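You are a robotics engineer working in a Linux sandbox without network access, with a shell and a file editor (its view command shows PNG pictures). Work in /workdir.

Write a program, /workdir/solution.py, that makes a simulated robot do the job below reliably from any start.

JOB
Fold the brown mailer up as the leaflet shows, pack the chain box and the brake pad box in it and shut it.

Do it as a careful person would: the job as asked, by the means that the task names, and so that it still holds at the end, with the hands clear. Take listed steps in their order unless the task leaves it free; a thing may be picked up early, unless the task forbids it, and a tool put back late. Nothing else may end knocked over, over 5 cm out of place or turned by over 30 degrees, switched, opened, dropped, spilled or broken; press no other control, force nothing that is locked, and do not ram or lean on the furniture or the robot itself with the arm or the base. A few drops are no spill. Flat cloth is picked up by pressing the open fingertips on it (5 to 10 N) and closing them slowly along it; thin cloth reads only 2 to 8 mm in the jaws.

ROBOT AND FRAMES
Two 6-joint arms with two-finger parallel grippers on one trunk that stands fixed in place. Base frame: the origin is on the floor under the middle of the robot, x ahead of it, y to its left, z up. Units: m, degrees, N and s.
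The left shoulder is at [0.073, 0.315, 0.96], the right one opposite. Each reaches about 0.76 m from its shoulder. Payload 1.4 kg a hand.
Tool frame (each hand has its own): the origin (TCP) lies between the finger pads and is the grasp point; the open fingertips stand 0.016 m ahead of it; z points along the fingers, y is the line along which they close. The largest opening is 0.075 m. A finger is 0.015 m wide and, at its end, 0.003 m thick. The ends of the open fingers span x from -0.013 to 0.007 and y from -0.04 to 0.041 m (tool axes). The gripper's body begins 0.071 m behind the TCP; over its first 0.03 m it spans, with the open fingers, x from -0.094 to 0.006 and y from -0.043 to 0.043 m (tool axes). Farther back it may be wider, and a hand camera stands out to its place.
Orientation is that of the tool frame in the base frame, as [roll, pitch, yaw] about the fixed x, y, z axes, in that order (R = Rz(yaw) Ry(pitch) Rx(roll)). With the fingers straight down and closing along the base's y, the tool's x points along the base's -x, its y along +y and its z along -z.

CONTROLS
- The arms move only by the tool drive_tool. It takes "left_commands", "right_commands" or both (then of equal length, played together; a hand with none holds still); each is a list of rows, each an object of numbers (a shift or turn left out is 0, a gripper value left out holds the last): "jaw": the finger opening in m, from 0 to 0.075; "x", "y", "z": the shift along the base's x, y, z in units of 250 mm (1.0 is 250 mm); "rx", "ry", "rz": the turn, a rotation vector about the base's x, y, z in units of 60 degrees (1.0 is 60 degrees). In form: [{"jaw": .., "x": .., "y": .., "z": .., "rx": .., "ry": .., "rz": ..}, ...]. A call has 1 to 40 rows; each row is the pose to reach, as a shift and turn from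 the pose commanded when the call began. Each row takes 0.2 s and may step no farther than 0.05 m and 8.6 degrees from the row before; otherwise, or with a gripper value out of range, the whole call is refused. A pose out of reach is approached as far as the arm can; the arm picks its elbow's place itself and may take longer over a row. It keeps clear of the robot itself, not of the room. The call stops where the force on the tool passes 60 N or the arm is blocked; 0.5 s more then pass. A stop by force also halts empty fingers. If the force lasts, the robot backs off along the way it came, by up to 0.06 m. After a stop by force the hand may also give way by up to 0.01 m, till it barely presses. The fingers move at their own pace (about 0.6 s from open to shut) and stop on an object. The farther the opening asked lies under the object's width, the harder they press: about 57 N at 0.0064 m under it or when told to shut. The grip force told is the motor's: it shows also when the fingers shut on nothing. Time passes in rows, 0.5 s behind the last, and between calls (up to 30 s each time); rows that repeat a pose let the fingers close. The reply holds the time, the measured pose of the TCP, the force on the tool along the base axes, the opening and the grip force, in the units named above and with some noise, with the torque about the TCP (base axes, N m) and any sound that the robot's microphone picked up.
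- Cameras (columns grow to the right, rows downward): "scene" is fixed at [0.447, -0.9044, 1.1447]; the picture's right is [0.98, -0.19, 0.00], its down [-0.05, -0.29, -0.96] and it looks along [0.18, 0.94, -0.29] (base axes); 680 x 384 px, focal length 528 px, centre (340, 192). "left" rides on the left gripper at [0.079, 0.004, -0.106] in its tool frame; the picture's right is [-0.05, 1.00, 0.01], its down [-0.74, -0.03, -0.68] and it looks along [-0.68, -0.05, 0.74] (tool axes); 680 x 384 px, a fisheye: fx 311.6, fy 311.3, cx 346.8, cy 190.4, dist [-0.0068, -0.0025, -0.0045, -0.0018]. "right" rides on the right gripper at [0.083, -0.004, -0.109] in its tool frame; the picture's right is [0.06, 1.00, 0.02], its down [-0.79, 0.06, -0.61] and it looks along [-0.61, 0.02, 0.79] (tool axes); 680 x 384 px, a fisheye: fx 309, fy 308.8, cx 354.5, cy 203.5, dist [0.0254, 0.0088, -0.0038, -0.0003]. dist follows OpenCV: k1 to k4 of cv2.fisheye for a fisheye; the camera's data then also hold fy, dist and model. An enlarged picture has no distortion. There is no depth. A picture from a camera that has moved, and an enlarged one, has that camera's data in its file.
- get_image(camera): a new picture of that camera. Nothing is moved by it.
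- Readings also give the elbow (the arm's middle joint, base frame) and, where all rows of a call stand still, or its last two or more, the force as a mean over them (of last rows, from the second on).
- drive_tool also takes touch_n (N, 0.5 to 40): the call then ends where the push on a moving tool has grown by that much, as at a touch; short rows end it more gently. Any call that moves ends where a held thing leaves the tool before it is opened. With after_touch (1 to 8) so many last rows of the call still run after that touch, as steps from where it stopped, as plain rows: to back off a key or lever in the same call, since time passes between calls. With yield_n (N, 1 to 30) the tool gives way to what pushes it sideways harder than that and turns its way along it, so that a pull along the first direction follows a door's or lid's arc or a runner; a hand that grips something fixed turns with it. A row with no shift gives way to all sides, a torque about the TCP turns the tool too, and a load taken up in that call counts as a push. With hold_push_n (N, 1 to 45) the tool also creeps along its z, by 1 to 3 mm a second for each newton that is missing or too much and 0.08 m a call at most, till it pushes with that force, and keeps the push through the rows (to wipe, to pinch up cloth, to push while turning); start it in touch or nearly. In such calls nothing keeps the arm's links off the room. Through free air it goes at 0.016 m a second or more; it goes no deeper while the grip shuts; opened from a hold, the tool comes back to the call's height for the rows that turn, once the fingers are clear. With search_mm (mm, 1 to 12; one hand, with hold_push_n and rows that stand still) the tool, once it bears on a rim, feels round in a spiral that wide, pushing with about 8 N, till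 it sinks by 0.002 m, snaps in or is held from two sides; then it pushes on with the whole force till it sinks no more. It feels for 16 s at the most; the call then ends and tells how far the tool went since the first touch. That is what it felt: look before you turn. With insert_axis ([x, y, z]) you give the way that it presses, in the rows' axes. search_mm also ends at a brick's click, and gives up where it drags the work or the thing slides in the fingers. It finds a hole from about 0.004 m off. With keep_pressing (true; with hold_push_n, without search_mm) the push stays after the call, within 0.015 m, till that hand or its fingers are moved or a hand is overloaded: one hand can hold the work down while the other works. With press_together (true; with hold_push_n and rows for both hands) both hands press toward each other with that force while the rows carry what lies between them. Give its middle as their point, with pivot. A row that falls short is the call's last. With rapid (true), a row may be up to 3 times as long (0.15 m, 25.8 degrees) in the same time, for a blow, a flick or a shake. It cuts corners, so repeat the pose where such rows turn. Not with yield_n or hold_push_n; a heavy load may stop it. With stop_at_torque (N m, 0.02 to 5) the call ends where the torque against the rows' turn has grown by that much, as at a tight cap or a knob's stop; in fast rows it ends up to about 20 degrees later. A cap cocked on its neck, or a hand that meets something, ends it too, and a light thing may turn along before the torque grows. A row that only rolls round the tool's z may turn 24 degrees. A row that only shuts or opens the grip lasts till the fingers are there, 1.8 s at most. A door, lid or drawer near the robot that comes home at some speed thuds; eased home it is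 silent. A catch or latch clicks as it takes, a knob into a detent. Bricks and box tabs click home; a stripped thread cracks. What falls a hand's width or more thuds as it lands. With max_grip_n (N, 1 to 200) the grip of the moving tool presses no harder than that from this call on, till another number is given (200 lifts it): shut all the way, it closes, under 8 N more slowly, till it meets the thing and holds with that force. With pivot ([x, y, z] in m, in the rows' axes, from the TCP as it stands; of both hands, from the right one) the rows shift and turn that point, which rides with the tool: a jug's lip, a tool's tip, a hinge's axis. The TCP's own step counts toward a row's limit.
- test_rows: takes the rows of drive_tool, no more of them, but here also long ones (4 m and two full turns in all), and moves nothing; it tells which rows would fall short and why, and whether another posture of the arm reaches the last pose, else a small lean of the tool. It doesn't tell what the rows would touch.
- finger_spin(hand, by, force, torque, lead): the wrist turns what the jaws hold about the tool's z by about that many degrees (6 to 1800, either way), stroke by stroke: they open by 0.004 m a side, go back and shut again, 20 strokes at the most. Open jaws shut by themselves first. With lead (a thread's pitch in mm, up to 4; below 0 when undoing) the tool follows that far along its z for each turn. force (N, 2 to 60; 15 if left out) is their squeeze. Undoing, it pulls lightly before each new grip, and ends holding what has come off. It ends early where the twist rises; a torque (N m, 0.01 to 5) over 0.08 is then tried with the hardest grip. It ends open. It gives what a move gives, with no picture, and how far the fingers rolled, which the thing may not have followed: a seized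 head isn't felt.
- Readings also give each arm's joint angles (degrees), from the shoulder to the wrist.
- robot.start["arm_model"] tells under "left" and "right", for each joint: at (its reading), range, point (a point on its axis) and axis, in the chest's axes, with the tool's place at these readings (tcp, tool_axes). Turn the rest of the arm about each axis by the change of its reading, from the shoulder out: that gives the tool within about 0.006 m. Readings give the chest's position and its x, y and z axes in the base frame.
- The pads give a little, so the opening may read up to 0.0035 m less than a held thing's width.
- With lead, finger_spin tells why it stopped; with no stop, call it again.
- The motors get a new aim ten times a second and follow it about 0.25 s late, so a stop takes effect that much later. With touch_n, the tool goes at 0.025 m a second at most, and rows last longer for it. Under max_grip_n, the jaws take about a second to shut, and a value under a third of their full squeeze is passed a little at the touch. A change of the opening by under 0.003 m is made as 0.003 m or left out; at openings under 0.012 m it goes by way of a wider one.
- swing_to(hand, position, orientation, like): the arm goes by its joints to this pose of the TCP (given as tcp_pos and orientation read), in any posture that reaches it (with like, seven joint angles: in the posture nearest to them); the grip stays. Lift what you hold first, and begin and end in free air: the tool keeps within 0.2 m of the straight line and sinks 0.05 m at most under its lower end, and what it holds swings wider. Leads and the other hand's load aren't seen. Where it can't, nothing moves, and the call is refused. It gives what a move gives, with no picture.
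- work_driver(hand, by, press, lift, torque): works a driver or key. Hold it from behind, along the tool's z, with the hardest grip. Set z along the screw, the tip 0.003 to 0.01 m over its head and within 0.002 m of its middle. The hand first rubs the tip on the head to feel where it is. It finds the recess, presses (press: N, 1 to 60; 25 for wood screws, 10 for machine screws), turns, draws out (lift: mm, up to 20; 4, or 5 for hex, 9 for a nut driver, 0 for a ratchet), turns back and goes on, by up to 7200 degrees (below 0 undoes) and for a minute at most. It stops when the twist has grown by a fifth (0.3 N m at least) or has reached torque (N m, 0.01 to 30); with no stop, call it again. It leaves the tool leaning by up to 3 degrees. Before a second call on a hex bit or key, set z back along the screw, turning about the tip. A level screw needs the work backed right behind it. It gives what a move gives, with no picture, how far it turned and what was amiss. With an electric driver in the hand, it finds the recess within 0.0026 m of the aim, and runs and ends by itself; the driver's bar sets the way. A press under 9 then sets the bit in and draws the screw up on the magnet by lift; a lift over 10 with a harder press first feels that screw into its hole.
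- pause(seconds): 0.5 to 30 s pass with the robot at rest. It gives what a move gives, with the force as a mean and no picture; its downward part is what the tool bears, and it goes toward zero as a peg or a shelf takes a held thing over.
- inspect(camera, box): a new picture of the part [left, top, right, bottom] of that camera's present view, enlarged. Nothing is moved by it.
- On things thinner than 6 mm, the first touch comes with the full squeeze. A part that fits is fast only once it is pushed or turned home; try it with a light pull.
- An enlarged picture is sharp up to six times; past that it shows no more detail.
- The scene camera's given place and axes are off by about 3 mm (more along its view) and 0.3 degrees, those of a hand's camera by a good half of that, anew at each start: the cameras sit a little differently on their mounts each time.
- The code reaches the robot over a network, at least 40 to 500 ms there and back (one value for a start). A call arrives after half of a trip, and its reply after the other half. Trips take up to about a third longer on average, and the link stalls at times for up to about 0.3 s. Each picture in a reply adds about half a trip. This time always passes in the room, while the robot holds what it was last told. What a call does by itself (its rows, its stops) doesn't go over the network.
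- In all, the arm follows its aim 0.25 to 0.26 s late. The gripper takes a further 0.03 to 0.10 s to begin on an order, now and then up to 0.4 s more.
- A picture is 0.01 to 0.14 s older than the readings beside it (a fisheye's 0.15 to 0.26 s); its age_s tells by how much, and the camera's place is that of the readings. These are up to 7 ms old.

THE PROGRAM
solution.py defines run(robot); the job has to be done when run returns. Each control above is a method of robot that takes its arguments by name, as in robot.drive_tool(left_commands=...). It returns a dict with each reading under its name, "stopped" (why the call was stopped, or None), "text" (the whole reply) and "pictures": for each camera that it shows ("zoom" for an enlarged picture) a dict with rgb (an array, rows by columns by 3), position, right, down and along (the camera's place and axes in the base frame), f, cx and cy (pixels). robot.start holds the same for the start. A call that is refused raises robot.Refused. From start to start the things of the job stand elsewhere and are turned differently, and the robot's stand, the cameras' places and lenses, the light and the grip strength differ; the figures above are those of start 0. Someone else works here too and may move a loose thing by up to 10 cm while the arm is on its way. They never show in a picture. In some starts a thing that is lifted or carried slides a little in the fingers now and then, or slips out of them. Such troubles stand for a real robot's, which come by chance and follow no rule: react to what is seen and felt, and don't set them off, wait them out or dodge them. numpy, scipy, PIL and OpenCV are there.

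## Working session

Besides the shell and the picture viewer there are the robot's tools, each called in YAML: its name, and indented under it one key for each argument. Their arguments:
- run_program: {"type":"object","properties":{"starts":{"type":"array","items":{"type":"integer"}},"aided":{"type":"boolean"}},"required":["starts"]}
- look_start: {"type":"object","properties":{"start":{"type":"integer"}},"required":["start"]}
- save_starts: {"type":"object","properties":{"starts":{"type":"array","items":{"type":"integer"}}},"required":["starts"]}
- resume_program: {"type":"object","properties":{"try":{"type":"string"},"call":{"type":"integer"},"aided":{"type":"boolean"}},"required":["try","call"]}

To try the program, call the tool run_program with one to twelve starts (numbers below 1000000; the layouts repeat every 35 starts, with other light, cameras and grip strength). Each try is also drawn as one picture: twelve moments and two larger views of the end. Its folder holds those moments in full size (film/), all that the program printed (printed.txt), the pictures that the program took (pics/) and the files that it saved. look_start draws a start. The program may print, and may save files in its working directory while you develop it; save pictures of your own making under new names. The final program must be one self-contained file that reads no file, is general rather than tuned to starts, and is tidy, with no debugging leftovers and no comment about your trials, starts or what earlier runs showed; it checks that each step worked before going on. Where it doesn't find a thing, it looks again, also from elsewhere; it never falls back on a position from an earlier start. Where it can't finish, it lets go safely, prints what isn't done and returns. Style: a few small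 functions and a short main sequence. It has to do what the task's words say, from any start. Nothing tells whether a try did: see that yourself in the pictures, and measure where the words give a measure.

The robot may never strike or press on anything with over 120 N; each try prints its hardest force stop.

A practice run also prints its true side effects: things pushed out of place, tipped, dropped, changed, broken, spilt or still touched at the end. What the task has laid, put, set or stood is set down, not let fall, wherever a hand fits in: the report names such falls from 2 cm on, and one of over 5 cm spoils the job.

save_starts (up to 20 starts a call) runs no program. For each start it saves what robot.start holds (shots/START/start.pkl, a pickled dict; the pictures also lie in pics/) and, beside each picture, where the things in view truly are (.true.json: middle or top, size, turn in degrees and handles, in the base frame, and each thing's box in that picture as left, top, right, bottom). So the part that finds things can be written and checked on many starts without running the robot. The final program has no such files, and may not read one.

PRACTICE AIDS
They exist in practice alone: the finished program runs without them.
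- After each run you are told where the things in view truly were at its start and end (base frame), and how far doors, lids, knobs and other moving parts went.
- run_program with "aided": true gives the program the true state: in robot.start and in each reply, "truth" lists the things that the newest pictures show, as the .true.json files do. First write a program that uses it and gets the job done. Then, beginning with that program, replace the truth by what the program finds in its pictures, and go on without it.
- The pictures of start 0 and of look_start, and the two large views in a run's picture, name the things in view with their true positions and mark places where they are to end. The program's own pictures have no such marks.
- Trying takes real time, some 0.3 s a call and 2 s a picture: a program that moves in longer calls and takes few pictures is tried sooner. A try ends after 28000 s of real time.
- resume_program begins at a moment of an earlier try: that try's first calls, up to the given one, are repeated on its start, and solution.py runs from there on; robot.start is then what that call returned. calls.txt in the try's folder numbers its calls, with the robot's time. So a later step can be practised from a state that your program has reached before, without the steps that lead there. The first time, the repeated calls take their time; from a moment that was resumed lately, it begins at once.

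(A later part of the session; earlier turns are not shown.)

run_program:
  starts: [73,74,75,76,77,78,79,80,81,82,83,84]
  aided: true

```text
start 73: the program ran to its end; ended at 1612 s after 675 calls; force stops 0; side effects: none; picture: runs/102_start73/film.png
truly, at the start (base frame, m): brown mailer middle [0.366, 0.126, 0.748], turned -100.0 degrees; chain box middle [0.318, 0.404, 0.756], turned 24.0 degrees; brown mailer inside top [0.37, 0.125, 0.75], turned -100.0 degrees; brake pad box middle [0.391, -0.164, 0.755], turned 44.0 degrees; brown mailer left front ear middle [0.303, 0.252, 0.748], turned to -0.0 degrees (shut 90.0, open 0.0); brown mailer right front ear middle [0.264, 0.028, 0.748], turned to -0.0 degrees (shut 90.0, open 0.0); brown mailer right wall top middle [0.339, -0.032, 0.748], turned to 0.0 degrees (shut 90.0, open 0.0); brown mailer right outer wall middle [0.345, 0.003, 0.748], turned to -0.0 degrees (shut 90.0, open 0.0); brown mailer right inner wall middle [0.333, -0.065, 0.748], turned to 0.0 degrees (shut 90.0, open 0.0); brown mailer left outer wall middle [0.387, 0.249, 0.748], turned to -0.0 degrees (shut 90.0, open 0.0); brown mailer left wall top middle [0.393, 0.283, 0.748], turned to 0.0 degrees (shut 90.0, open 0.0); brown mailer left inner wall middle [0.399, 0.317, 0.748], turned to 0.0 degrees (shut 90.0, open 0.0); brown mailer front wall middle [0.282, 0.14, 0.748], turned to 0.0 degrees (shut 90.0, open 0.0); brown mailer right back ear middle [0.43, 0.0, 0.748], turned to 0.0 degrees (shut 90.0, open 0.0); brown mailer left back ear middle [0.468, 0.224, 0.748], turned to 0.0 degrees (shut 90.0, open 0.0); brown mailer back wall middle [0.451, 0.111, 0.748], turned to -0.0 degrees (shut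 90.0, open 0.0)
truly, at the end (base frame, m): brown mailer middle [0.421, 0.001, 0.748], turned -90.0 degrees; chain box middle [0.434, -0.001, 0.759], turned -90.0 degrees; brown mailer inside top [0.425, 0.001, 0.75], turned -90.0 degrees; brake pad box middle [0.433, 0.005, 0.777], turned 94.0 degrees; brown mailer left wall top middle [0.421, 0.091, 0.811], turned to 92.9 degrees (shut 90.0, open 0.0); brown mailer left outer wall middle [0.421, 0.095, 0.78], turned to 89.6 degrees (shut 90.0, open 0.0); brown mailer left inner wall middle [0.421, 0.087, 0.78], turned to 86.5 degrees (shut 90.0, open 0.0); brown mailer left lid wing middle [0.422, 0.081, 0.786], turned to 94.4 degrees (shut 90.0, open 0.0); brown mailer right wall top middle [0.421, -0.089, 0.812], turned to 81.4 degrees (shut 90.0, open 0.0); brown mailer right lid wing middle [0.422, -0.079, 0.786], turned to 95.2 degrees (shut 90.0, open 0.0); brown mailer right outer wall middle [0.421, -0.092, 0.78], turned to 89.6 degrees (shut 90.0, open 0.0); brown mailer right inner wall middle [0.421, -0.085, 0.781], turned to 97.8 degrees (shut 90.0, open 0.0); brown mailer lid middle [0.421, 0.001, 0.809], turned to 91.5 degrees (shut 90.0, open 0.0); brown mailer tuck flap middle [0.37, 0.001, 0.779], turned to 88.1 degrees (shut 90.0, open 0.0); brown mailer front wall middle [0.367, 0.001, 0.78], turned to 89.4 degrees (shut 90.0, open 0.0); brown mailer back wall middle [0.474, 0.001, 0.78], turned to 91.0 degrees (shut 90.0, open 0.0)
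truly, parts that move: brown mailer left front ear turns from 90 (shut) to 0 (open) degrees: -0 at the start, -18.6 to 145.7 on the way, 89.5 at the end; brown mailer right front ear turns from 90 (shut) to 0 (open) degrees: -0 at the start, -18.6 to 143.8 on the way, 89.5 at the end; brown mailer right wall top turns from 90 (shut) to 0 (open) degrees: 0 at the start, -0.3 to 91.6 on the way, 81.4 at the end; brown mailer right outer wall turns from 90 (shut) to 0 (open) degrees: -0 at the start, -0 to 91 on the way, 89.6 at the end; brown mailer right inner wall turns from 90 (shut) to 0 (open) degrees: 0 at the start, 0 to 110.4 on the way, 97.8 at the end; brown mailer left outer wall turns from 90 (shut) to 0 (open) degrees: -0 at the start, -2 to 90.4 on the way, 89.6 at the end; brown mailer left wall top turns from 90 (shut) to 0 (open) degrees: 0 at the start, -0.2 to 99.9 on the way, 92.9 at the end; brown mailer left inner wall turns from 90 (shut) to 0 (open) degrees: 0 at the start, -0.1 to 111.1 on the way, 86.5 at the end
reached S20 @675

start 74: the program ran to its end; ended at 1370 s after 674 calls; force stops 0; side effects: none; picture: runs/102_start74/film.png
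truly, at the start (base frame, m): brown mailer middle [0.471, 0.008, 0.748], turned -140.0 degrees; chain box middle [0.49, 0.37, 0.756], turned -120.0 degrees; brown mailer inside top [0.474, 0.005, 0.749], turned -140.0 degrees; brake pad box middle [0.481, -0.361, 0.755], turned 24.0 degrees; brown mailer right inner wall middle [0.322, -0.116, 0.748], turned to -0.0 degrees (shut 90.0, open 0.0); brown mailer right wall top middle [0.348, -0.094, 0.748], turned to -0.0 degrees (shut 90.0, open 0.0); brown mailer right outer wall middle [0.375, -0.072, 0.748], turned to -0.0 degrees (shut 90.0, open 0.0); brown mailer right back ear middle [0.437, -0.13, 0.748], turned to 0.0 degrees (shut 90.0, open 0.0); brown mailer right front ear middle [0.33, 0.0, 0.748], turned to -0.0 degrees (shut 90.0, open 0.0); brown mailer right lid wing middle [0.499, -0.19, 0.748], turned to 0.0 degrees (shut 90.0, open 0.0); brown mailer back wall middle [0.526, -0.058, 0.748], turned to -0.0 degrees (shut 90.0, open 0.0); brown mailer front wall middle [0.417, 0.073, 0.748], turned to 0.0 degrees (shut 90.0, open 0.0); brown mailer lid middle [0.579, -0.123, 0.748], turned to -0.0 degrees (shut 90.0, open 0.0); brown mailer tuck flap middle [0.631, -0.184, 0.748], turned to -0.0 degrees (shut 90.0, open 0.0); brown mailer left back ear middle [0.612, 0.016, 0.748], turned to 0.0 degrees (shut 90.0, open 0.0); brown mailer left front ear middle [0.505, 0.145, 0.748], turned to -0.0 degrees (shut 90.0, open 0.0)
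truly, at the end (base frame, m): brown mailer middle [0.409, -0.005, 0.748], turned -82.0 degrees; chain box middle [0.424, -0.006, 0.759], turned 96.0 degrees; brown mailer inside top [0.413, -0.004, 0.749], turned -82.0 degrees; brake pad box middle [0.416, -0.01, 0.777], turned 98.0 degrees; brown mailer left wall top middle [0.395, 0.085, 0.811], turned to 86.1 degrees (shut 90.0, open 0.0); brown mailer left outer wall middle [0.395, 0.088, 0.779], turned to 89.6 degrees (shut 90.0, open 0.0); brown mailer left inner wall middle [0.396, 0.081, 0.78], turned to 93.9 degrees (shut 90.0, open 0.0); brown mailer left lid wing middle [0.398, 0.075, 0.785], turned to 94.5 degrees (shut 90.0, open 0.0); brown mailer right wall top middle [0.422, -0.094, 0.811], turned to 81.8 degrees (shut 90.0, open 0.0); brown mailer right outer wall middle [0.422, -0.097, 0.779], turned to 89.6 degrees (shut 90.0, open 0.0); brown mailer right lid wing middle [0.421, -0.084, 0.785], turned to 93.9 degrees (shut 90.0, open 0.0); brown mailer right inner wall middle [0.421, -0.09, 0.781], turned to 97.5 degrees (shut 90.0, open 0.0); brown mailer right front ear middle [0.392, -0.098, 0.778], turned to 89.5 degrees (shut 90.0, open 0.0); brown mailer lid middle [0.409, -0.005, 0.808], turned to 91.3 degrees (shut 90.0, open 0.0); brown mailer back wall middle [0.461, 0.003, 0.779], turned to 91.2 degrees (shut 90.0, open 0.0); brown mailer tuck flap middle [0.358, -0.012, 0.778], turned to 88.3 degrees (shut 90.0, open 0.0)
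truly, parts that move: brown mailer right inner wall turns from 90 (shut) to 0 (open) degrees: -0 at the start, -0 to 110.5 on the way, 97.5 at the end; brown mailer right wall top turns from 90 (shut) to 0 (open) degrees: -0 at the start, -0.3 to 91.1 on the way, 81.8 at the end; brown mailer right outer wall turns from 90 (shut) to 0 (open) degrees: -0 at the start, -0.5 to 90.9 on the way, 89.6 at the end; brown mailer right back ear turns from 90 (shut) to 0 (open) degrees: 0 at the start, -8.7 to 139.1 on the way, 89.5 at the end; brown mailer right front ear turns from 90 (shut) to 0 (open) degrees: -0 at the start, -5.4 to 146 on the way, 89.5 at the end; brown mailer right lid wing turns from 90 (shut) to 0 (open) degrees: 0 at the start, -19.2 to 157.5 on the way, 93.9 at the end; brown mailer back wall turns from 90 (shut) to 0 (open) degrees: -0 at the start, -3.7 to 140.4 on the way, 91.2 at the end; brown mailer front wall turns from 90 (shut) to 0 (open) degrees: 0 at the start, 0 to 137.5 on the way, 89.2 at the end
reached S20 @674

start 75: the program ran to its end; ended at 1583 s after 652 calls; force stops 0; side effects: none; picture: runs/102_start75/film.png
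truly, at the start (base frame, m): brown mailer middle [0.462, 0.051, 0.735], turned -74.0 degrees; chain box middle [0.402, 0.417, 0.743], turned 90.0 degrees; brown mailer inside top [0.466, 0.052, 0.737], turned -74.0 degrees; brake pad box middle [0.426, -0.32, 0.742], turned 96.0 degrees; brown mailer left front ear middle [0.35, 0.137, 0.735], turned to -0.0 degrees (shut 90.0, open 0.0); brown mailer left wall top middle [0.419, 0.204, 0.735], turned to 0.0 degrees (shut 90.0, open 0.0); brown mailer left outer wall middle [0.428, 0.171, 0.735], turned to -0.0 degrees (shut 90.0, open 0.0); brown mailer left inner wall middle [0.409, 0.237, 0.735], turned to 0.0 degrees (shut 90.0, open 0.0); brown mailer right front ear middle [0.412, -0.082, 0.735], turned to -0.0 degrees (shut 90.0, open 0.0); brown mailer front wall middle [0.38, 0.027, 0.735], turned to 0.0 degrees (shut 90.0, open 0.0); brown mailer left back ear middle [0.512, 0.183, 0.735], turned to 0.0 degrees (shut 90.0, open 0.0); brown mailer right outer wall middle [0.496, -0.07, 0.735], turned to -0.0 degrees (shut 90.0, open 0.0); brown mailer right wall top middle [0.505, -0.103, 0.735], turned to 0.0 degrees (shut 90.0, open 0.0); brown mailer right inner wall middle [0.515, -0.136, 0.735], turned to 0.0 degrees (shut 90.0, open 0.0); brown mailer back wall middle [0.545, 0.074, 0.735], turned to -0.0 degrees (shut 90.0, open 0.0); brown mailer left lid wing middle [0.597, 0.198, 0.735], turned to 0.0 degrees (shut 90.0, open 0.0)
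truly, at the end (base frame, m): brown mailer middle [0.411, -0.004, 0.735], turned -86.0 degrees; chain box middle [0.427, -0.008, 0.746], turned -87.0 degrees; brown mailer inside top [0.415, -0.004, 0.737], turned -86.0 degrees; brake pad box middle [0.42, -0.001, 0.764], turned 93.0 degrees; brown mailer left wall top middle [0.406, 0.086, 0.798], turned to 87.7 degrees (shut 90.0, open 0.0); brown mailer left outer wall middle [0.406, 0.089, 0.767], turned to 89.6 degrees (shut 90.0, open 0.0); brown mailer left inner wall middle [0.406, 0.082, 0.767], turned to 91.6 degrees (shut 90.0, open 0.0); brown mailer left lid wing middle [0.408, 0.076, 0.773], turned to 94.7 degrees (shut 90.0, open 0.0); brown mailer right wall top middle [0.417, -0.094, 0.798], turned to 84.5 degrees (shut 90.0, open 0.0); brown mailer right outer wall middle [0.417, -0.097, 0.767], turned to 89.6 degrees (shut 90.0, open 0.0); brown mailer right lid wing middle [0.418, -0.084, 0.773], turned to 93.0 degrees (shut 90.0, open 0.0); brown mailer right inner wall middle [0.417, -0.09, 0.768], turned to 94.8 degrees (shut 90.0, open 0.0); brown mailer lid middle [0.412, -0.004, 0.796], turned to 91.3 degrees (shut 90.0, open 0.0); brown mailer tuck flap middle [0.36, -0.007, 0.765], turned to 88.2 degrees (shut 90.0, open 0.0); brown mailer front wall middle [0.357, -0.007, 0.766], turned to 89.2 degrees (shut 90.0, open 0.0); brown mailer back wall middle [0.465, -0.001, 0.767], turned to 91.2 degrees (shut 90.0, open 0.0)
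truly, parts that move: brown mailer left front ear turns from 90 (shut) to 0 (open) degrees: -0 at the start, -16.7 to 144 on the way, 89.5 at the end; brown mailer left wall top turns from 90 (shut) to 0 (open) degrees: 0 at the start, -0.1 to 99.3 on the way, 87.7 at the end; brown mailer left outer wall turns from 90 (shut) to 0 (open) degrees: -0 at the start, -1.3 to 90.4 on the way, 89.6 at the end; brown mailer left inner wall turns from 90 (shut) to 0 (open) degrees: 0 at the start, -0.3 to 109.2 on the way, 91.6 at the end; brown mailer right front ear turns from 90 (shut) to 0 (open) degrees: -0 at the start, -16.7 to 146.8 on the way, 89.5 at the end; brown mailer front wall turns from 90 (shut) to 0 (open) degrees: 0 at the start, -0.3 to 142.4 on the way, 89.2 at the end; brown mailer left back ear turns from 90 (shut) to 0 (open) degrees: 0 at the start, -9.5 to 139.9 on the way, 89.5 at the end; brown mailer right outer wall turns from 90 (shut) to 0 (open) degrees: -0 at the start, -0 to 90.4 on the way, 89.6 at the end
reached S20 @652

start 76: the program ran to its end; ended at 1555 s after 688 calls; force stops 0; side effects: none; picture: runs/102_start76/film.png
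truly, at the start (base frame, m): brown mailer middle [0.375, 0.171, 0.738], turned -54.0 degrees; chain box middle [0.369, 0.47, 0.746], turned 4.0 degrees; brown mailer inside top [0.379, 0.174, 0.74], turned -54.0 degrees; brake pad box middle [0.369, -0.261, 0.745], turned 85.0 degrees; brown mailer left outer wall middle [0.302, 0.272, 0.738], turned to -0.0 degrees (shut 90.0, open 0.0); brown mailer left wall top middle [0.281, 0.3, 0.738], turned to 0.0 degrees (shut 90.0, open 0.0); brown mailer left front ear middle [0.24, 0.214, 0.738], turned to -0.0 degrees (shut 90.0, open 0.0); brown mailer left inner wall middle [0.261, 0.328, 0.738], turned to 0.0 degrees (shut 90.0, open 0.0); brown mailer left back ear middle [0.376, 0.313, 0.738], turned to 0.0 degrees (shut 90.0, open 0.0); brown mailer front wall middle [0.307, 0.121, 0.738], turned to 0.0 degrees (shut 90.0, open 0.0); brown mailer back wall middle [0.445, 0.222, 0.738], turned to -0.0 degrees (shut 90.0, open 0.0); brown mailer left lid wing middle [0.45, 0.357, 0.738], turned to 0.0 degrees (shut 90.0, open 0.0); brown mailer lid middle [0.512, 0.272, 0.738], turned to -0.0 degrees (shut 90.0, open 0.0); brown mailer right outer wall middle [0.449, 0.071, 0.738], turned to -0.0 degrees (shut 90.0, open 0.0); brown mailer right front ear middle [0.375, 0.03, 0.738], turned to -0.0 degrees (shut 90.0, open 0.0); brown mailer right back ear middle [0.51, 0.129, 0.738], turned to 0.0 degrees (shut 90.0, open 0.0)
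truly, at the end (base frame, m): brown mailer middle [0.436, -0.002, 0.738], turned -90.0 degrees; chain box middle [0.45, -0.003, 0.749], turned -91.0 degrees; brown mailer inside top [0.44, -0.002, 0.74], turned -90.0 degrees; brake pad box middle [0.444, -0.007, 0.767], turned 90.0 degrees; brown mailer left wall top middle [0.436, 0.088, 0.801], turned to 91.5 degrees (shut 90.0, open 0.0); brown mailer left outer wall middle [0.436, 0.091, 0.77], turned to 89.6 degrees (shut 90.0, open 0.0); brown mailer left inner wall middle [0.436, 0.084, 0.77], turned to 87.9 degrees (shut 90.0, open 0.0); brown mailer left lid wing middle [0.437, 0.077, 0.776], turned to 95.7 degrees (shut 90.0, open 0.0); brown mailer right wall top middle [0.437, -0.093, 0.802], turned to 82.9 degrees (shut 90.0, open 0.0); brown mailer right outer wall middle [0.437, -0.096, 0.77], turned to 89.6 degrees (shut 90.0, open 0.0); brown mailer right lid wing middle [0.438, -0.083, 0.776], turned to 93.6 degrees (shut 90.0, open 0.0); brown mailer right inner wall middle [0.437, -0.089, 0.771], turned to 96.4 degrees (shut 90.0, open 0.0); brown mailer lid middle [0.437, -0.002, 0.799], turned to 91.4 degrees (shut 90.0, open 0.0); brown mailer tuck flap middle [0.385, -0.003, 0.769], turned to 88.2 degrees (shut 90.0, open 0.0); brown mailer front wall middle [0.382, -0.003, 0.77], turned to 89.2 degrees (shut 90.0, open 0.0); brown mailer back wall middle [0.49, -0.002, 0.77], turned to 91.2 degrees (shut 90.0, open 0.0)
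truly, parts that move: brown mailer left outer wall turns from 90 (shut) to 0 (open) degrees: -0 at the start, -2.3 to 90.4 on the way, 89.6 at the end; brown mailer left wall top turns from 90 (shut) to 0 (open) degrees: 0 at the start, 0 to 99.7 on the way, 91.5 at the end; brown mailer left front ear turns from 90 (shut) to 0 (open) degrees: -0 at the start, -18.4 to 144.7 on the way, 89.5 at the end; brown mailer left inner wall turns from 90 (shut) to 0 (open) degrees: 0 at the start, 0 to 107.6 on the way, 87.9 at the end; brown mailer left back ear turns from 90 (shut) to 0 (open) degrees: 0 at the start, -9.3 to 143.4 on the way, 89.5 at the end; brown mailer front wall turns from 90 (shut) to 0 (open) degrees: 0 at the start, 0 to 143 on the way, 89.2 at the end; brown mailer back wall turns from 90 (shut) to 0 (open) degrees: -0 at the start, -0.6 to 140.6 on the way, 91.2 at the end; brown mailer left lid wing turns from 90 (shut) to 0 (open) degrees: 0 at the start, -1.8 to 160.5 on the way, 95.7 at the end
reached S20 @688

start 77: the program ran to its end; ended at 1590 s after 681 calls; force stops 0; side effects: none; picture: runs/102_start77/film.png
truly, at the start (base frame, m): brown mailer middle [0.392, -0.135, 0.734], turned -43.0 degrees; chain box middle [0.402, 0.237, 0.742], turned -143.0 degrees; brown mailer inside top [0.394, -0.133, 0.735], turned -43.0 degrees; brake pad box middle [0.435, -0.438, 0.741], turned 167.0 degrees; brown mailer front wall middle [0.333, -0.197, 0.734], turned to 0.0 degrees (shut 90.0, open 0.0); brown mailer right front ear middle [0.417, -0.275, 0.734], turned to -0.0 degrees (shut 90.0, open 0.0); brown mailer left front ear middle [0.251, -0.119, 0.734], turned to -0.0 degrees (shut 90.0, open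 0.0); brown mailer right outer wall middle [0.483, -0.221, 0.734], turned to -0.0 degrees (shut 90.0, open 0.0); brown mailer left outer wall middle [0.301, -0.05, 0.734], turned to -0.0 degrees (shut 90.0, open 0.0); brown mailer right wall top middle [0.508, -0.245, 0.734], turned to 0.0 degrees (shut 90.0, open 0.0); brown mailer back wall middle [0.45, -0.073, 0.734], turned to -0.0 degrees (shut 90.0, open 0.0); brown mailer left wall top middle [0.275, -0.026, 0.734], turned to -0.0 degrees (shut 90.0, open 0.0); brown mailer right inner wall middle [0.533, -0.268, 0.734], turned to 0.0 degrees (shut 90.0, open 0.0); brown mailer right back ear middle [0.532, -0.152, 0.734], turned to 0.0 degrees (shut 90.0, open 0.0); brown mailer left back ear middle [0.367, 0.004, 0.734], turned to 0.0 degrees (shut 90.0, open 0.0); brown mailer left inner wall middle [0.25, -0.002, 0.734], turned to -0.0 degrees (shut 90.0, open 0.0)
truly, at the end (base frame, m): brown mailer middle [0.416, -0.003, 0.734], turned -78.0 degrees; chain box middle [0.429, 0.001, 0.745], turned 100.0 degrees; brown mailer inside top [0.419, -0.002, 0.735], turned -78.0 degrees; brake pad box middle [0.423, -0.004, 0.763], turned -78.0 degrees; brown mailer left wall top middle [0.397, 0.086, 0.797], turned to 91.2 degrees (shut 90.0, open 0.0); brown mailer left outer wall middle [0.396, 0.089, 0.766], turned to 89.6 degrees (shut 90.0, open 0.0); brown mailer left inner wall middle [0.398, 0.082, 0.766], turned to 88.2 degrees (shut 90.0, open 0.0); brown mailer left lid wing middle [0.4, 0.076, 0.772], turned to 95.5 degrees (shut 90.0, open 0.0); brown mailer right wall top middle [0.434, -0.091, 0.797], turned to 83.9 degrees (shut 90.0, open 0.0); brown mailer right outer wall middle [0.435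, -0.094, 0.766], turned to 89.6 degrees (shut 90.0, open 0.0); brown mailer right lid wing middle [0.433, -0.082, 0.772], turned to 93.1 degrees (shut 90.0, open 0.0); brown mailer right inner wall middle [0.433, -0.087, 0.767], turned to 95.4 degrees (shut 90.0, open 0.0); brown mailer lid middle [0.416, -0.003, 0.795], turned to 91.3 degrees (shut 90.0, open 0.0); brown mailer tuck flap middle [0.365, -0.013, 0.764], turned to 88.2 degrees (shut 90.0, open 0.0); brown mailer front wall middle [0.362, -0.014, 0.765], turned to 89.2 degrees (shut 90.0, open 0.0); brown mailer back wall middle [0.468, 0.008, 0.766], turned to 91.2 degrees (shut 90.0, open 0.0)
truly, parts that move: brown mailer front wall turns from 90 (shut) to 0 (open) degrees: 0 at the start, 0 to 140.3 on the way, 89.2 at the end; brown mailer right front ear turns from 90 (shut) to 0 (open) degrees: -0 at the start, -11.2 to 141.7 on the way, 89.5 at the end; brown mailer left front ear turns from 90 (shut) to 0 (open) degrees: -0 at the start, -11.2 to 143.5 on the way, 89.5 at the end; brown mailer right outer wall turns from 90 (shut) to 0 (open) degrees: -0 at the start, -0 to 91.3 on the way, 89.6 at the end; brown mailer left outer wall turns from 90 (shut) to 0 (open) degrees: -0 at the start, -1.5 to 90.4 on the way, 89.6 at the end; brown mailer right wall top turns from 90 (shut) to 0 (open) degrees: 0 at the start, -0.3 to 95.1 on the way, 83.9 at the end; brown mailer back wall turns from 90 (shut) to 0 (open) degrees: -0 at the start, -0 to 141.1 on the way, 91.2 at the end; brown mailer left wall top turns from 90 (shut) to 0 (open) degrees: -0 at the start, -0 to 99.7 on the way, 91.2 at the end
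reached S20 @681

start 78: the program ran to its end; ended at 2095 s after 932 calls; force stops 0; side effects: none; picture: runs/102_start78/film.png
truly, at the start (base frame, m): brown mailer middle [0.462, 0.122, 0.732], turned -120.0 degrees; chain box middle [0.503, 0.391, 0.74], turned 71.0 degrees; brown mailer inside top [0.465, 0.12, 0.733], turned -120.0 degrees; brake pad box middle [0.515, -0.239, 0.739], turned 27.0 degrees; brown mailer front wall middle [0.389, 0.165, 0.732], turned to 0.0 degrees (shut 90.0, open 0.0); brown mailer right inner wall middle [0.364, -0.045, 0.732], turned to 0.0 degrees (shut 90.0, open 0.0); brown mailer left front ear middle [0.447, 0.263, 0.732], turned to -0.0 degrees (shut 90.0, open 0.0); brown mailer right wall top middle [0.381, -0.016, 0.732], turned to 0.0 degrees (shut 90.0, open 0.0); brown mailer right outer wall middle [0.399, 0.015, 0.732], turned to -0.0 degrees (shut 90.0, open 0.0); brown mailer left outer wall middle [0.525, 0.23, 0.732], turned to -0.0 degrees (shut 90.0, open 0.0); brown mailer right front ear middle [0.332, 0.067, 0.732], turned to -0.0 degrees (shut 90.0, open 0.0); brown mailer right back ear middle [0.477, -0.018, 0.732], turned to 0.0 degrees (shut 90.0, open 0.0); brown mailer left wall top middle [0.543, 0.26, 0.732], turned to 0.0 degrees (shut 90.0, open 0.0); brown mailer left inner wall middle [0.56, 0.29, 0.732], turned to 0.0 degrees (shut 90.0, open 0.0); brown mailer back wall middle [0.536, 0.079, 0.732], turned to -0.0 degrees (shut 90.0, open 0.0); brown mailer left back ear middle [0.592, 0.178, 0.732], turned to 0.0 degrees (shut 90.0, open 0.0)
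truly, at the end (base frame, m): brown mailer middle [0.336, -0.066, 0.732], turned -32.0 degrees; chain box middle [0.343, -0.059, 0.743], turned -30.0 degrees; brake pad box middle [0.336, -0.062, 0.761], turned 150.0 degrees; brown mailer tuck flap middle [0.313, -0.102, 0.865], turned to 66.1 degrees (shut 90.0, open 0.0); brown mailer right lid wing middle [0.404, -0.108, 0.819], turned to 95.7 degrees (shut 90.0, open 0.0); brown mailer front wall middle [0.307, -0.112, 0.763], turned to 89.5 degrees (shut 90.0, open 0.0); brown mailer right wall top middle [0.412, -0.114, 0.795], turned to 92.0 degrees (shut 90.0, open 0.0); brown mailer right outer wall middle [0.415, -0.116, 0.764], turned to 89.6 degrees (shut 90.0, open 0.0); brown mailer right inner wall middle [0.409, -0.112, 0.764], turned to 87.3 degrees (shut 90.0, open 0.0); brown mailer lid middle [0.346, -0.051, 0.834], turned to 40.5 degrees (shut 90.0, open 0.0); brown mailer left lid wing middle [0.269, -0.023, 0.819], turned to 94.7 degrees (shut 90.0, open 0.0); brown mailer left wall top middle [0.26, -0.018, 0.795], turned to 92.9 degrees (shut 90.0, open 0.0)
truly, parts that move: brown mailer front wall turns from 90 (shut) to 0 (open) degrees: 0 at the start, 0 to 140.2 on the way, 89.5 at the end; brown mailer right inner wall turns from 90 (shut) to 0 (open) degrees: 0 at the start, 0 to 104.9 on the way, 87.3 at the end; brown mailer left front ear turns from 90 (shut) to 0 (open) degrees: -0 at the start, -10.9 to 142.3 on the way, 89.5 at the end; brown mailer right wall top turns from 90 (shut) to 0 (open) degrees: 0 at the start, -0.3 to 98.5 on the way, 92 at the end; brown mailer right outer wall turns from 90 (shut) to 0 (open) degrees: -0 at the start, -0 to 91.3 on the way, 89.6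 at the end; brown mailer left outer wall turns from 90 (shut) to 0 (open) degrees: -0 at the start, -2.1 to 90.5 on the way, 89.6 at the end; brown mailer right front ear turns from 90 (shut) to 0 (open) degrees: -0 at the start, -10.9 to 146.7 on the way, 89.5 at the end; brown mailer right back ear turns from 90 (shut) to 0 (open) degrees: 0 at the start, -7.1 to 141 on the way, 89.5 at the end
FAILED S19 shutting the lid @932 shutting the lid failed: a move fell short (out of reach)

start 79: the program ran to its end; ended at 1384 s after 672 calls; force stops 0; side effects: none; picture: runs/102_start79/film.png
truly, at the start (base frame, m): brown mailer middle [0.423, -0.014, 0.733], turned -59.0 degrees; chain box middle [0.365, 0.384, 0.741], turned 170.0 degrees; brown mailer inside top [0.426, -0.012, 0.735], turned -59.0 degrees; brake pad box middle [0.393, -0.225, 0.74], turned -36.0 degrees; brown mailer left inner wall middle [0.322, 0.152, 0.733], turned to 0.0 degrees (shut 90.0, open 0.0); brown mailer left wall top middle [0.34, 0.122, 0.733], turned to 0.0 degrees (shut 90.0, open 0.0); brown mailer left outer wall middle [0.358, 0.093, 0.733], turned to -0.0 degrees (shut 90.0, open 0.0); brown mailer left front ear middle [0.292, 0.039, 0.733], turned to -0.0 degrees (shut 90.0, open 0.0); brown mailer left back ear middle [0.435, 0.127, 0.733], turned to 0.0 degrees (shut 90.0, open 0.0); brown mailer front wall middle [0.35, -0.058, 0.733], turned to 0.0 degrees (shut 90.0, open 0.0); brown mailer left lid wing middle [0.513, 0.164, 0.733], turned to 0.0 degrees (shut 90.0, open 0.0); brown mailer back wall middle [0.496, 0.031, 0.733], turned to -0.0 degrees (shut 90.0, open 0.0); brown mailer lid middle [0.568, 0.074, 0.733], turned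 to -0.0 degrees (shut 90.0, open 0.0); brown mailer right front ear middle [0.41, -0.155, 0.733], turned to -0.0 degrees (shut 90.0, open 0.0); brown mailer right outer wall middle [0.488, -0.121, 0.733], turned to -0.0 degrees (shut 90.0, open 0.0); brown mailer right back ear middle [0.554, -0.067, 0.733], turned to 0.0 degrees (shut 90.0, open 0.0)
truly, at the end (base frame, m): brown mailer middle [0.414, -0.007, 0.733], turned -88.0 degrees; chain box middle [0.429, -0.006, 0.744], turned 92.0 degrees; brown mailer inside top [0.418, -0.006, 0.735], turned -88.0 degrees; brake pad box middle [0.423, -0.005, 0.762], turned 91.0 degrees; brown mailer left wall top middle [0.412, 0.084, 0.796], turned to 86.2 degrees (shut 90.0, open 0.0); brown mailer left outer wall middle [0.412, 0.087, 0.765], turned to 89.6 degrees (shut 90.0, open 0.0); brown mailer left inner wall middle [0.412, 0.08, 0.766], turned to 93.9 degrees (shut 90.0, open 0.0); brown mailer left lid wing middle [0.413, 0.074, 0.771], turned to 94.7 degrees (shut 90.0, open 0.0); brown mailer right wall top middle [0.417, -0.097, 0.797], turned to 80.6 degrees (shut 90.0, open 0.0); brown mailer right outer wall middle [0.417, -0.1, 0.765], turned to 89.6 degrees (shut 90.0, open 0.0); brown mailer right lid wing middle [0.418, -0.087, 0.771], turned to 94.4 degrees (shut 90.0, open 0.0); brown mailer right inner wall middle [0.417, -0.093, 0.766], turned to 98.7 degrees (shut 90.0, open 0.0); brown mailer lid middle [0.415, -0.007, 0.794], turned to 91.4 degrees (shut 90.0, open 0.0); brown mailer tuck flap middle [0.363, -0.008, 0.763], turned to 88.2 degrees (shut 90.0, open 0.0); brown mailer front wall middle [0.36, -0.008, 0.764], turned to 89.2 degrees (shut 90.0, open 0.0); brown mailer back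 wall middle [0.468, -0.005, 0.765], turned to 91.2 degrees (shut 90.0, open 0.0)
truly, parts that move: brown mailer left inner wall turns from 90 (shut) to 0 (open) degrees: 0 at the start, -0.7 to 112.3 on the way, 93.9 at the end; brown mailer left wall top turns from 90 (shut) to 0 (open) degrees: 0 at the start, -0.1 to 99.9 on the way, 86.2 at the end; brown mailer left outer wall turns from 90 (shut) to 0 (open) degrees: -0 at the start, -2.1 to 90.4 on the way, 89.6 at the end; brown mailer left front ear turns from 90 (shut) to 0 (open) degrees: -0 at the start, -19 to 142.6 on the way, 89.5 at the end; brown mailer left back ear turns from 90 (shut) to 0 (open) degrees: 0 at the start, -10.7 to 141.8 on the way, 89.5 at the end; brown mailer front wall turns from 90 (shut) to 0 (open) degrees: 0 at the start, 0 to 143.2 on the way, 89.2 at the end; brown mailer left lid wing turns from 90 (shut) to 0 (open) degrees: 0 at the start, -2.9 to 158.6 on the way, 94.7 at the end; brown mailer back wall turns from 90 (shut) to 0 (open) degrees: -0 at the start, -0 to 141.3 on the way, 91.2 at the end
reached S20 @672

start 80: the program ran to its end; ended at 1828 s after 717 calls; force stops 0; side effects: none; picture: runs/102_start80/film.png
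truly, at the start (base frame, m): brown mailer middle [0.331, 0.026, 0.742], turned -104.0 degrees; chain box middle [0.27, 0.413, 0.75], turned -180.0 degrees; brown mailer inside top [0.335, 0.025, 0.743], turned -104.0 degrees; brake pad box middle [0.413, -0.233, 0.749], turned 34.0 degrees; brown mailer left inner wall middle [0.379, 0.214, 0.742], turned to 0.0 degrees (shut 90.0, open 0.0); brown mailer left wall top middle [0.371, 0.181, 0.742], turned to 0.0 degrees (shut 90.0, open 0.0); brown mailer left front ear middle [0.278, 0.157, 0.742], turned to -0.0 degrees (shut 90.0, open 0.0); brown mailer left outer wall middle [0.362, 0.147, 0.742], turned to -0.0 degrees (shut 90.0, open 0.0); brown mailer right front ear middle [0.222, -0.063, 0.742], turned to -0.0 degrees (shut 90.0, open 0.0); brown mailer right outer wall middle [0.3, -0.095, 0.742], turned to -0.0 degrees (shut 90.0, open 0.0); brown mailer right wall top middle [0.292, -0.129, 0.742], turned to 0.0 degrees (shut 90.0, open 0.0); brown mailer right inner wall middle [0.283, -0.162, 0.742], turned to 0.0 degrees (shut 90.0, open 0.0); brown mailer front wall middle [0.249, 0.047, 0.742], turned to 0.0 degrees (shut 90.0, open 0.0); brown mailer right back ear middle [0.385, -0.105, 0.742], turned to 0.0 degrees (shut 90.0, open 0.0); brown mailer left back ear middle [0.441, 0.116, 0.742], turned to 0.0 degrees (shut 90.0, open 0.0); brown mailer back wall middle [0.414, 0.005, 0.742], turned to -0.0 degrees (shut 90.0, open 0.0)
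truly, at the end (base frame, m): brown mailer middle [0.429, 0.021, 0.742], turned -86.0 degrees; chain box middle [0.439, 0.023, 0.753], turned 95.0 degrees; brown mailer inside top [0.433, 0.022, 0.743], turned -86.0 degrees; brake pad box middle [0.437, 0.025, 0.771], turned 96.0 degrees; brown mailer left wall top middle [0.422, 0.111, 0.805], turned to 81.2 degrees (shut 90.0, open 0.0); brown mailer left outer wall middle [0.421, 0.115, 0.774], turned to 89.6 degrees (shut 90.0, open 0.0); brown mailer left inner wall middle [0.422, 0.108, 0.775], turned to 98.1 degrees (shut 90.0, open 0.0); brown mailer left lid wing middle [0.424, 0.101, 0.779], turned to 94.5 degrees (shut 90.0, open 0.0); brown mailer right wall top middle [0.435, -0.069, 0.805], turned to 80.0 degrees (shut 90.0, open 0.0); brown mailer right outer wall middle [0.436, -0.072, 0.774], turned to 89.6 degrees (shut 90.0, open 0.0); brown mailer right lid wing middle [0.436, -0.058, 0.779], turned to 95.5 degrees (shut 90.0, open 0.0); brown mailer right inner wall middle [0.435, -0.065, 0.775], turned to 99.3 degrees (shut 90.0, open 0.0); brown mailer right front ear middle [0.405, -0.071, 0.772], turned to 89.5 degrees (shut 90.0, open 0.0); brown mailer lid middle [0.429, 0.021, 0.802], turned to 91.3 degrees (shut 90.0, open 0.0); brown mailer tuck flap middle [0.377, 0.017, 0.772], turned to 88.2 degrees (shut 90.0, open 0.0); brown mailer front wall middle [0.374, 0.017, 0.773], turned to 89.2 degrees (shut 90.0, open 0.0)
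truly, parts that move: brown mailer left inner wall turns from 90 (shut) to 0 (open) degrees: 0 at the start, -0.2 to 109.5 on the way, 98.1 at the end; brown mailer left wall top turns from 90 (shut) to 0 (open) degrees: 0 at the start, -0.3 to 100.1 on the way, 81.2 at the end; brown mailer left front ear turns from 90 (shut) to 0 (open) degrees: -0 at the start, -11.5 to 144.9 on the way, 89.5 at the end; brown mailer left outer wall turns from 90 (shut) to 0 (open) degrees: -0 at the start, -2.2 to 90.4 on the way, 89.6 at the end; brown mailer right front ear turns from 90 (shut) to 0 (open) degrees: -0 at the start, -11.5 to 144.4 on the way, 89.5 at the end; brown mailer right outer wall turns from 90 (shut) to 0 (open) degrees: -0 at the start, -0 to 90.8 on the way, 89.6 at the end; brown mailer right wall top turns from 90 (shut) to 0 (open) degrees: 0 at the start, -0.3 to 91 on the way, 80 at the end; brown mailer right inner wall turns from 90 (shut) to 0 (open) degrees: 0 at the start, 0 to 111.7 on the way, 99.3 at the end
reached S20 @717

start 81: the program ran to its end; ended at 1397 s after 672 calls; force stops 0; side effects: none; picture: runs/102_start81/film.png
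truly, at the start (base frame, m): brown mailer middle [0.388, 0.0, 0.743], turned -80.0 degrees; chain box middle [0.465, 0.323, 0.751], turned -77.0 degrees; brown mailer inside top [0.392, 0.001, 0.745], turned -80.0 degrees; brake pad box middle [0.444, -0.307, 0.75], turned -68.0 degrees; brown mailer left inner wall middle [0.353, 0.191, 0.743], turned to 0.0 degrees (shut 90.0, open 0.0); brown mailer left wall top middle [0.359, 0.157, 0.743], turned to 0.0 degrees (shut 90.0, open 0.0); brown mailer right inner wall middle [0.424, -0.191, 0.743], turned to 0.0 degrees (shut 90.0, open 0.0); brown mailer left outer wall middle [0.366, 0.123, 0.743], turned to -0.0 degrees (shut 90.0, open 0.0); brown mailer right front ear middle [0.326, -0.127, 0.743], turned to -0.0 degrees (shut 90.0, open 0.0); brown mailer right wall top middle [0.417, -0.157, 0.743], turned to 0.0 degrees (shut 90.0, open 0.0); brown mailer left front ear middle [0.285, 0.097, 0.743], turned to -0.0 degrees (shut 90.0, open 0.0); brown mailer left back ear middle [0.45, 0.127, 0.743], turned to 0.0 degrees (shut 90.0, open 0.0); brown mailer right outer wall middle [0.411, -0.123, 0.743], turned to -0.0 degrees (shut 90.0, open 0.0)
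truly, at the end (base frame, m): brown mailer middle [0.41, 0.004, 0.743], turned -87.0 degrees; chain box middle [0.423, 0.007, 0.754], turned -87.0 degrees; brake pad box middle [0.419, 0.011, 0.772], turned 91.0 degrees; brown mailer left wall top middle [0.406, 0.094, 0.807], turned to 84.0 degrees (shut 90.0, open 0.0); brown mailer left outer wall middle [0.406, 0.098, 0.775], turned to 89.6 degrees (shut 90.0, open 0.0); brown mailer left inner wall middle [0.406, 0.09, 0.776], turned to 95.3 degrees (shut 90.0, open 0.0); brown mailer left lid wing middle [0.408, 0.085, 0.781], turned to 93.5 degrees (shut 90.0, open 0.0); brown mailer right wall top middle [0.415, -0.086, 0.807], turned to 81.9 degrees (shut 90.0, open 0.0); brown mailer right outer wall middle [0.415, -0.089, 0.775], turned to 89.6 degrees (shut 90.0, open 0.0); brown mailer right lid wing middle [0.416, -0.076, 0.781], turned to 95.1 degrees (shut 90.0, open 0.0); brown mailer right inner wall middle [0.415, -0.082, 0.776], turned to 97.4 degrees (shut 90.0, open 0.0); brown mailer lid middle [0.411, 0.004, 0.804], turned to 91.3 degrees (shut 90.0, open 0.0); brown mailer tuck flap middle [0.359, 0.002, 0.774], turned to 88.2 degrees (shut 90.0, open 0.0); brown mailer front wall middle [0.356, 0.002, 0.775], turned to 89.2 degrees (shut 90.0, open 0.0); brown mailer back wall middle [0.464, 0.007, 0.775], turned to 91.2 degrees (shut 90.0, open 0.0)
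truly, parts that move: brown mailer left inner wall turns from 90 (shut) to 0 (open) degrees: 0 at the start, -0.4 to 109 on the way, 95.3 at the end; brown mailer left wall top turns from 90 (shut) to 0 (open) degrees: 0 at the start, -0.3 to 99.6 on the way, 84 at the end; brown mailer right inner wall turns from 90 (shut) to 0 (open) degrees: 0 at the start, 0 to 111.8 on the way, 97.4 at the end; brown mailer left outer wall turns from 90 (shut) to 0 (open) degrees: -0 at the start, -1.5 to 90.4 on the way, 89.6 at the end; brown mailer right front ear turns from 90 (shut) to 0 (open) degrees: -0 at the start, -22.5 to 145.5 on the way, 89.5 at the end; brown mailer right wall top turns from 90 (shut) to 0 (open) degrees: 0 at the start, -0.3 to 92.1 on the way, 81.9 at the end; brown mailer left front ear turns from 90 (shut) to 0 (open) degrees: -0 at the start, -22.5 to 144.1 on the way, 89.5 at the end; brown mailer left back ear turns from 90 (shut) to 0 (open) degrees: 0 at the start, -11.6 to 137 on the way, 89.5 at the end
reached S20 @672

start 82: the program ran to its end; ended at 1478 s after 703 calls; force stops 0; side effects: none; picture: runs/102_start82/film.png
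truly, at the start (base frame, m): brown mailer middle [0.468, 0.126, 0.733], turned -135.0 degrees; chain box middle [0.471, 0.374, 0.741], turned 92.0 degrees; brown mailer inside top [0.471, 0.123, 0.735], turned -135.0 degrees; brake pad box middle [0.488, -0.305, 0.74], turned -13.0 degrees; brown mailer front wall middle [0.407, 0.186, 0.733], turned to 0.0 degrees (shut 90.0, open 0.0); brown mailer right front ear middle [0.328, 0.104, 0.733], turned to -0.0 degrees (shut 90.0, open 0.0); brown mailer left front ear middle [0.488, 0.266, 0.733], turned to -0.0 degrees (shut 90.0, open 0.0); brown mailer right outer wall middle [0.38, 0.037, 0.733], turned to -0.0 degrees (shut 90.0, open 0.0); brown mailer right wall top middle [0.356, 0.012, 0.733], turned to 0.0 degrees (shut 90.0, open 0.0); brown mailer left outer wall middle [0.556, 0.215, 0.733], turned to -0.0 degrees (shut 90.0, open 0.0); brown mailer right inner wall middle [0.332, -0.012, 0.733], turned to 0.0 degrees (shut 90.0, open 0.0); brown mailer left wall top middle [0.58, 0.24, 0.733], turned to 0.0 degrees (shut 90.0, open 0.0); brown mailer back wall middle [0.529, 0.066, 0.733], turned to -0.0 degrees (shut 90.0, open 0.0); brown mailer right back ear middle [0.448, -0.014, 0.733], turned to 0.0 degrees (shut 90.0, open 0.0); brown mailer left inner wall middle [0.604, 0.264, 0.733], turned to 0.0 degrees (shut 90.0, open 0.0); brown mailer left back ear middle [0.608, 0.148, 0.733], turned to 0.0 degrees (shut 90.0, open 0.0)
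truly, at the end (base frame, m): brown mailer middle [0.409, -0.002, 0.733], turned -90.0 degrees; chain box middle [0.425, 0.0, 0.744], turned 90.0 degrees; brown mailer inside top [0.413, -0.002, 0.735], turned -90.0 degrees; brake pad box middle [0.42, 0.0, 0.762], turned 90.0 degrees; brown mailer left wall top middle [0.409, 0.088, 0.796], turned to 92.9 degrees (shut 90.0, open 0.0); brown mailer left outer wall middle [0.409, 0.092, 0.765], turned to 89.6 degrees (shut 90.0, open 0.0); brown mailer right wall top middle [0.41, -0.092, 0.797], turned to 80.6 degrees (shut 90.0, open 0.0); brown mailer left inner wall middle [0.409, 0.085, 0.765], turned to 86.4 degrees (shut 90.0, open 0.0); brown mailer left lid wing middle [0.41, 0.078, 0.771], turned to 94.3 degrees (shut 90.0, open 0.0); brown mailer right outer wall middle [0.41, -0.095, 0.765], turned to 89.6 degrees (shut 90.0, open 0.0); brown mailer right lid wing middle [0.411, -0.083, 0.771], turned to 93.2 degrees (shut 90.0, open 0.0); brown mailer right inner wall middle [0.41, -0.088, 0.766], turned to 98.7 degrees (shut 90.0, open 0.0); brown mailer lid middle [0.41, -0.002, 0.794], turned to 91.3 degrees (shut 90.0, open 0.0); brown mailer tuck flap middle [0.358, -0.002, 0.764], turned to 88.3 degrees (shut 90.0, open 0.0); brown mailer front wall middle [0.355, -0.002, 0.764], turned to 89.2 degrees (shut 90.0, open 0.0); brown mailer back wall middle [0.463, -0.002, 0.765], turned to 91.2 degrees (shut 90.0, open 0.0)
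truly, parts that move: brown mailer front wall turns from 90 (shut) to 0 (open) degrees: 0 at the start, 0 to 141.1 on the way, 89.2 at the end; brown mailer right front ear turns from 90 (shut) to 0 (open) degrees: -0 at the start, -12.8 to 141.6 on the way, 89.5 at the end; brown mailer left front ear turns from 90 (shut) to 0 (open) degrees: -0 at the start, -12.8 to 144.2 on the way, 89.5 at the end; brown mailer right outer wall turns from 90 (shut) to 0 (open) degrees: -0 at the start, -0 to 90.9 on the way, 89.6 at the end; brown mailer right wall top turns from 90 (shut) to 0 (open) degrees: 0 at the start, -0.3 to 90.5 on the way, 80.6 at the end; brown mailer left outer wall turns from 90 (shut) to 0 (open) degrees: -0 at the start, -1.5 to 90.4 on the way, 89.6 at the end; brown mailer right inner wall turns from 90 (shut) to 0 (open) degrees: 0 at the start, 0 to 111.9 on the way, 98.7 at the end; brown mailer left wall top turns from 90 (shut) to 0 (open) degrees: 0 at the start, 0 to 100 on the way, 92.9 at the end
reached S20 @703

start 83: the program ran to its end; ended at 1336 s after 645 calls; force stops 0; side effects: none; picture: runs/102_start83/film.png
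truly, at the start (base frame, m): brown mailer middle [0.421, 0.018, 0.748], turned -94.0 degrees; chain box middle [0.41, 0.432, 0.756], turned -71.0 degrees; brown mailer inside top [0.425, 0.018, 0.749], turned -94.0 degrees; brake pad box middle [0.425, -0.266, 0.754], turned -121.0 degrees; brown mailer left front ear middle [0.346, 0.138, 0.748], turned to -0.0 degrees (shut 90.0, open 0.0); brown mailer right front ear middle [0.329, -0.089, 0.748], turned to -0.0 degrees (shut 90.0, open 0.0); brown mailer front wall middle [0.336, 0.024, 0.748], turned to 0.0 degrees (shut 90.0, open 0.0); brown mailer left outer wall middle [0.431, 0.143, 0.748], turned to -0.0 degrees (shut 90.0, open 0.0); brown mailer left wall top middle [0.434, 0.177, 0.748], turned to 0.0 degrees (shut 90.0, open 0.0); brown mailer right outer wall middle [0.412, -0.107, 0.748], turned to -0.0 degrees (shut 90.0, open 0.0); brown mailer left inner wall middle [0.436, 0.212, 0.748], turned to 0.0 degrees (shut 90.0, open 0.0); brown mailer right wall top middle [0.409, -0.141, 0.748], turned to 0.0 degrees (shut 90.0, open 0.0); brown mailer right inner wall middle [0.407, -0.176, 0.748], turned to 0.0 degrees (shut 90.0, open 0.0); brown mailer left back ear middle [0.514, 0.125, 0.748], turned to 0.0 degrees (shut 90.0, open 0.0); brown mailer right back ear middle [0.497, -0.102, 0.748], turned to 0.0 degrees (shut 90.0, open 0.0); brown mailer back wall middle [0.507, 0.011, 0.748], turned to -0.0 degrees (shut 90.0, open 0.0)
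truly, at the end (base frame, m): brown mailer middle [0.423, 0.0, 0.748], turned -84.0 degrees; chain box middle [0.436, 0.004, 0.759], turned -85.0 degrees; brown mailer inside top [0.427, 0.0, 0.749], turned -84.0 degrees; brake pad box middle [0.428, 0.006, 0.776], turned -84.0 degrees; brown mailer left wall top middle [0.413, 0.089, 0.811], turned to 80.4 degrees (shut 90.0, open 0.0); brown mailer left outer wall middle [0.413, 0.093, 0.779], turned to 89.6 degrees (shut 90.0, open 0.0); brown mailer left inner wall middle [0.414, 0.086, 0.781], turned to 98.8 degrees (shut 90.0, open 0.0); brown mailer left lid wing middle [0.416, 0.08, 0.785], turned to 94.5 degrees (shut 90.0, open 0.0); brown mailer right wall top middle [0.433, -0.09, 0.811], turned to 80.1 degrees (shut 90.0, open 0.0); brown mailer right lid wing middle [0.433, -0.08, 0.785], turned to 93.2 degrees (shut 90.0, open 0.0); brown mailer right outer wall middle [0.433, -0.093, 0.779], turned to 89.6 degrees (shut 90.0, open 0.0); brown mailer right inner wall middle [0.432, -0.086, 0.781], turned to 99.2 degrees (shut 90.0, open 0.0); brown mailer lid middle [0.423, 0.0, 0.808], turned to 91.3 degrees (shut 90.0, open 0.0); brown mailer tuck flap middle [0.372, -0.006, 0.778], turned to 88.2 degrees (shut 90.0, open 0.0); brown mailer front wall middle [0.369, -0.006, 0.779], turned to 89.2 degrees (shut 90.0, open 0.0); brown mailer back wall middle [0.476, 0.005, 0.779], turned to 91.2 degrees (shut 90.0, open 0.0)
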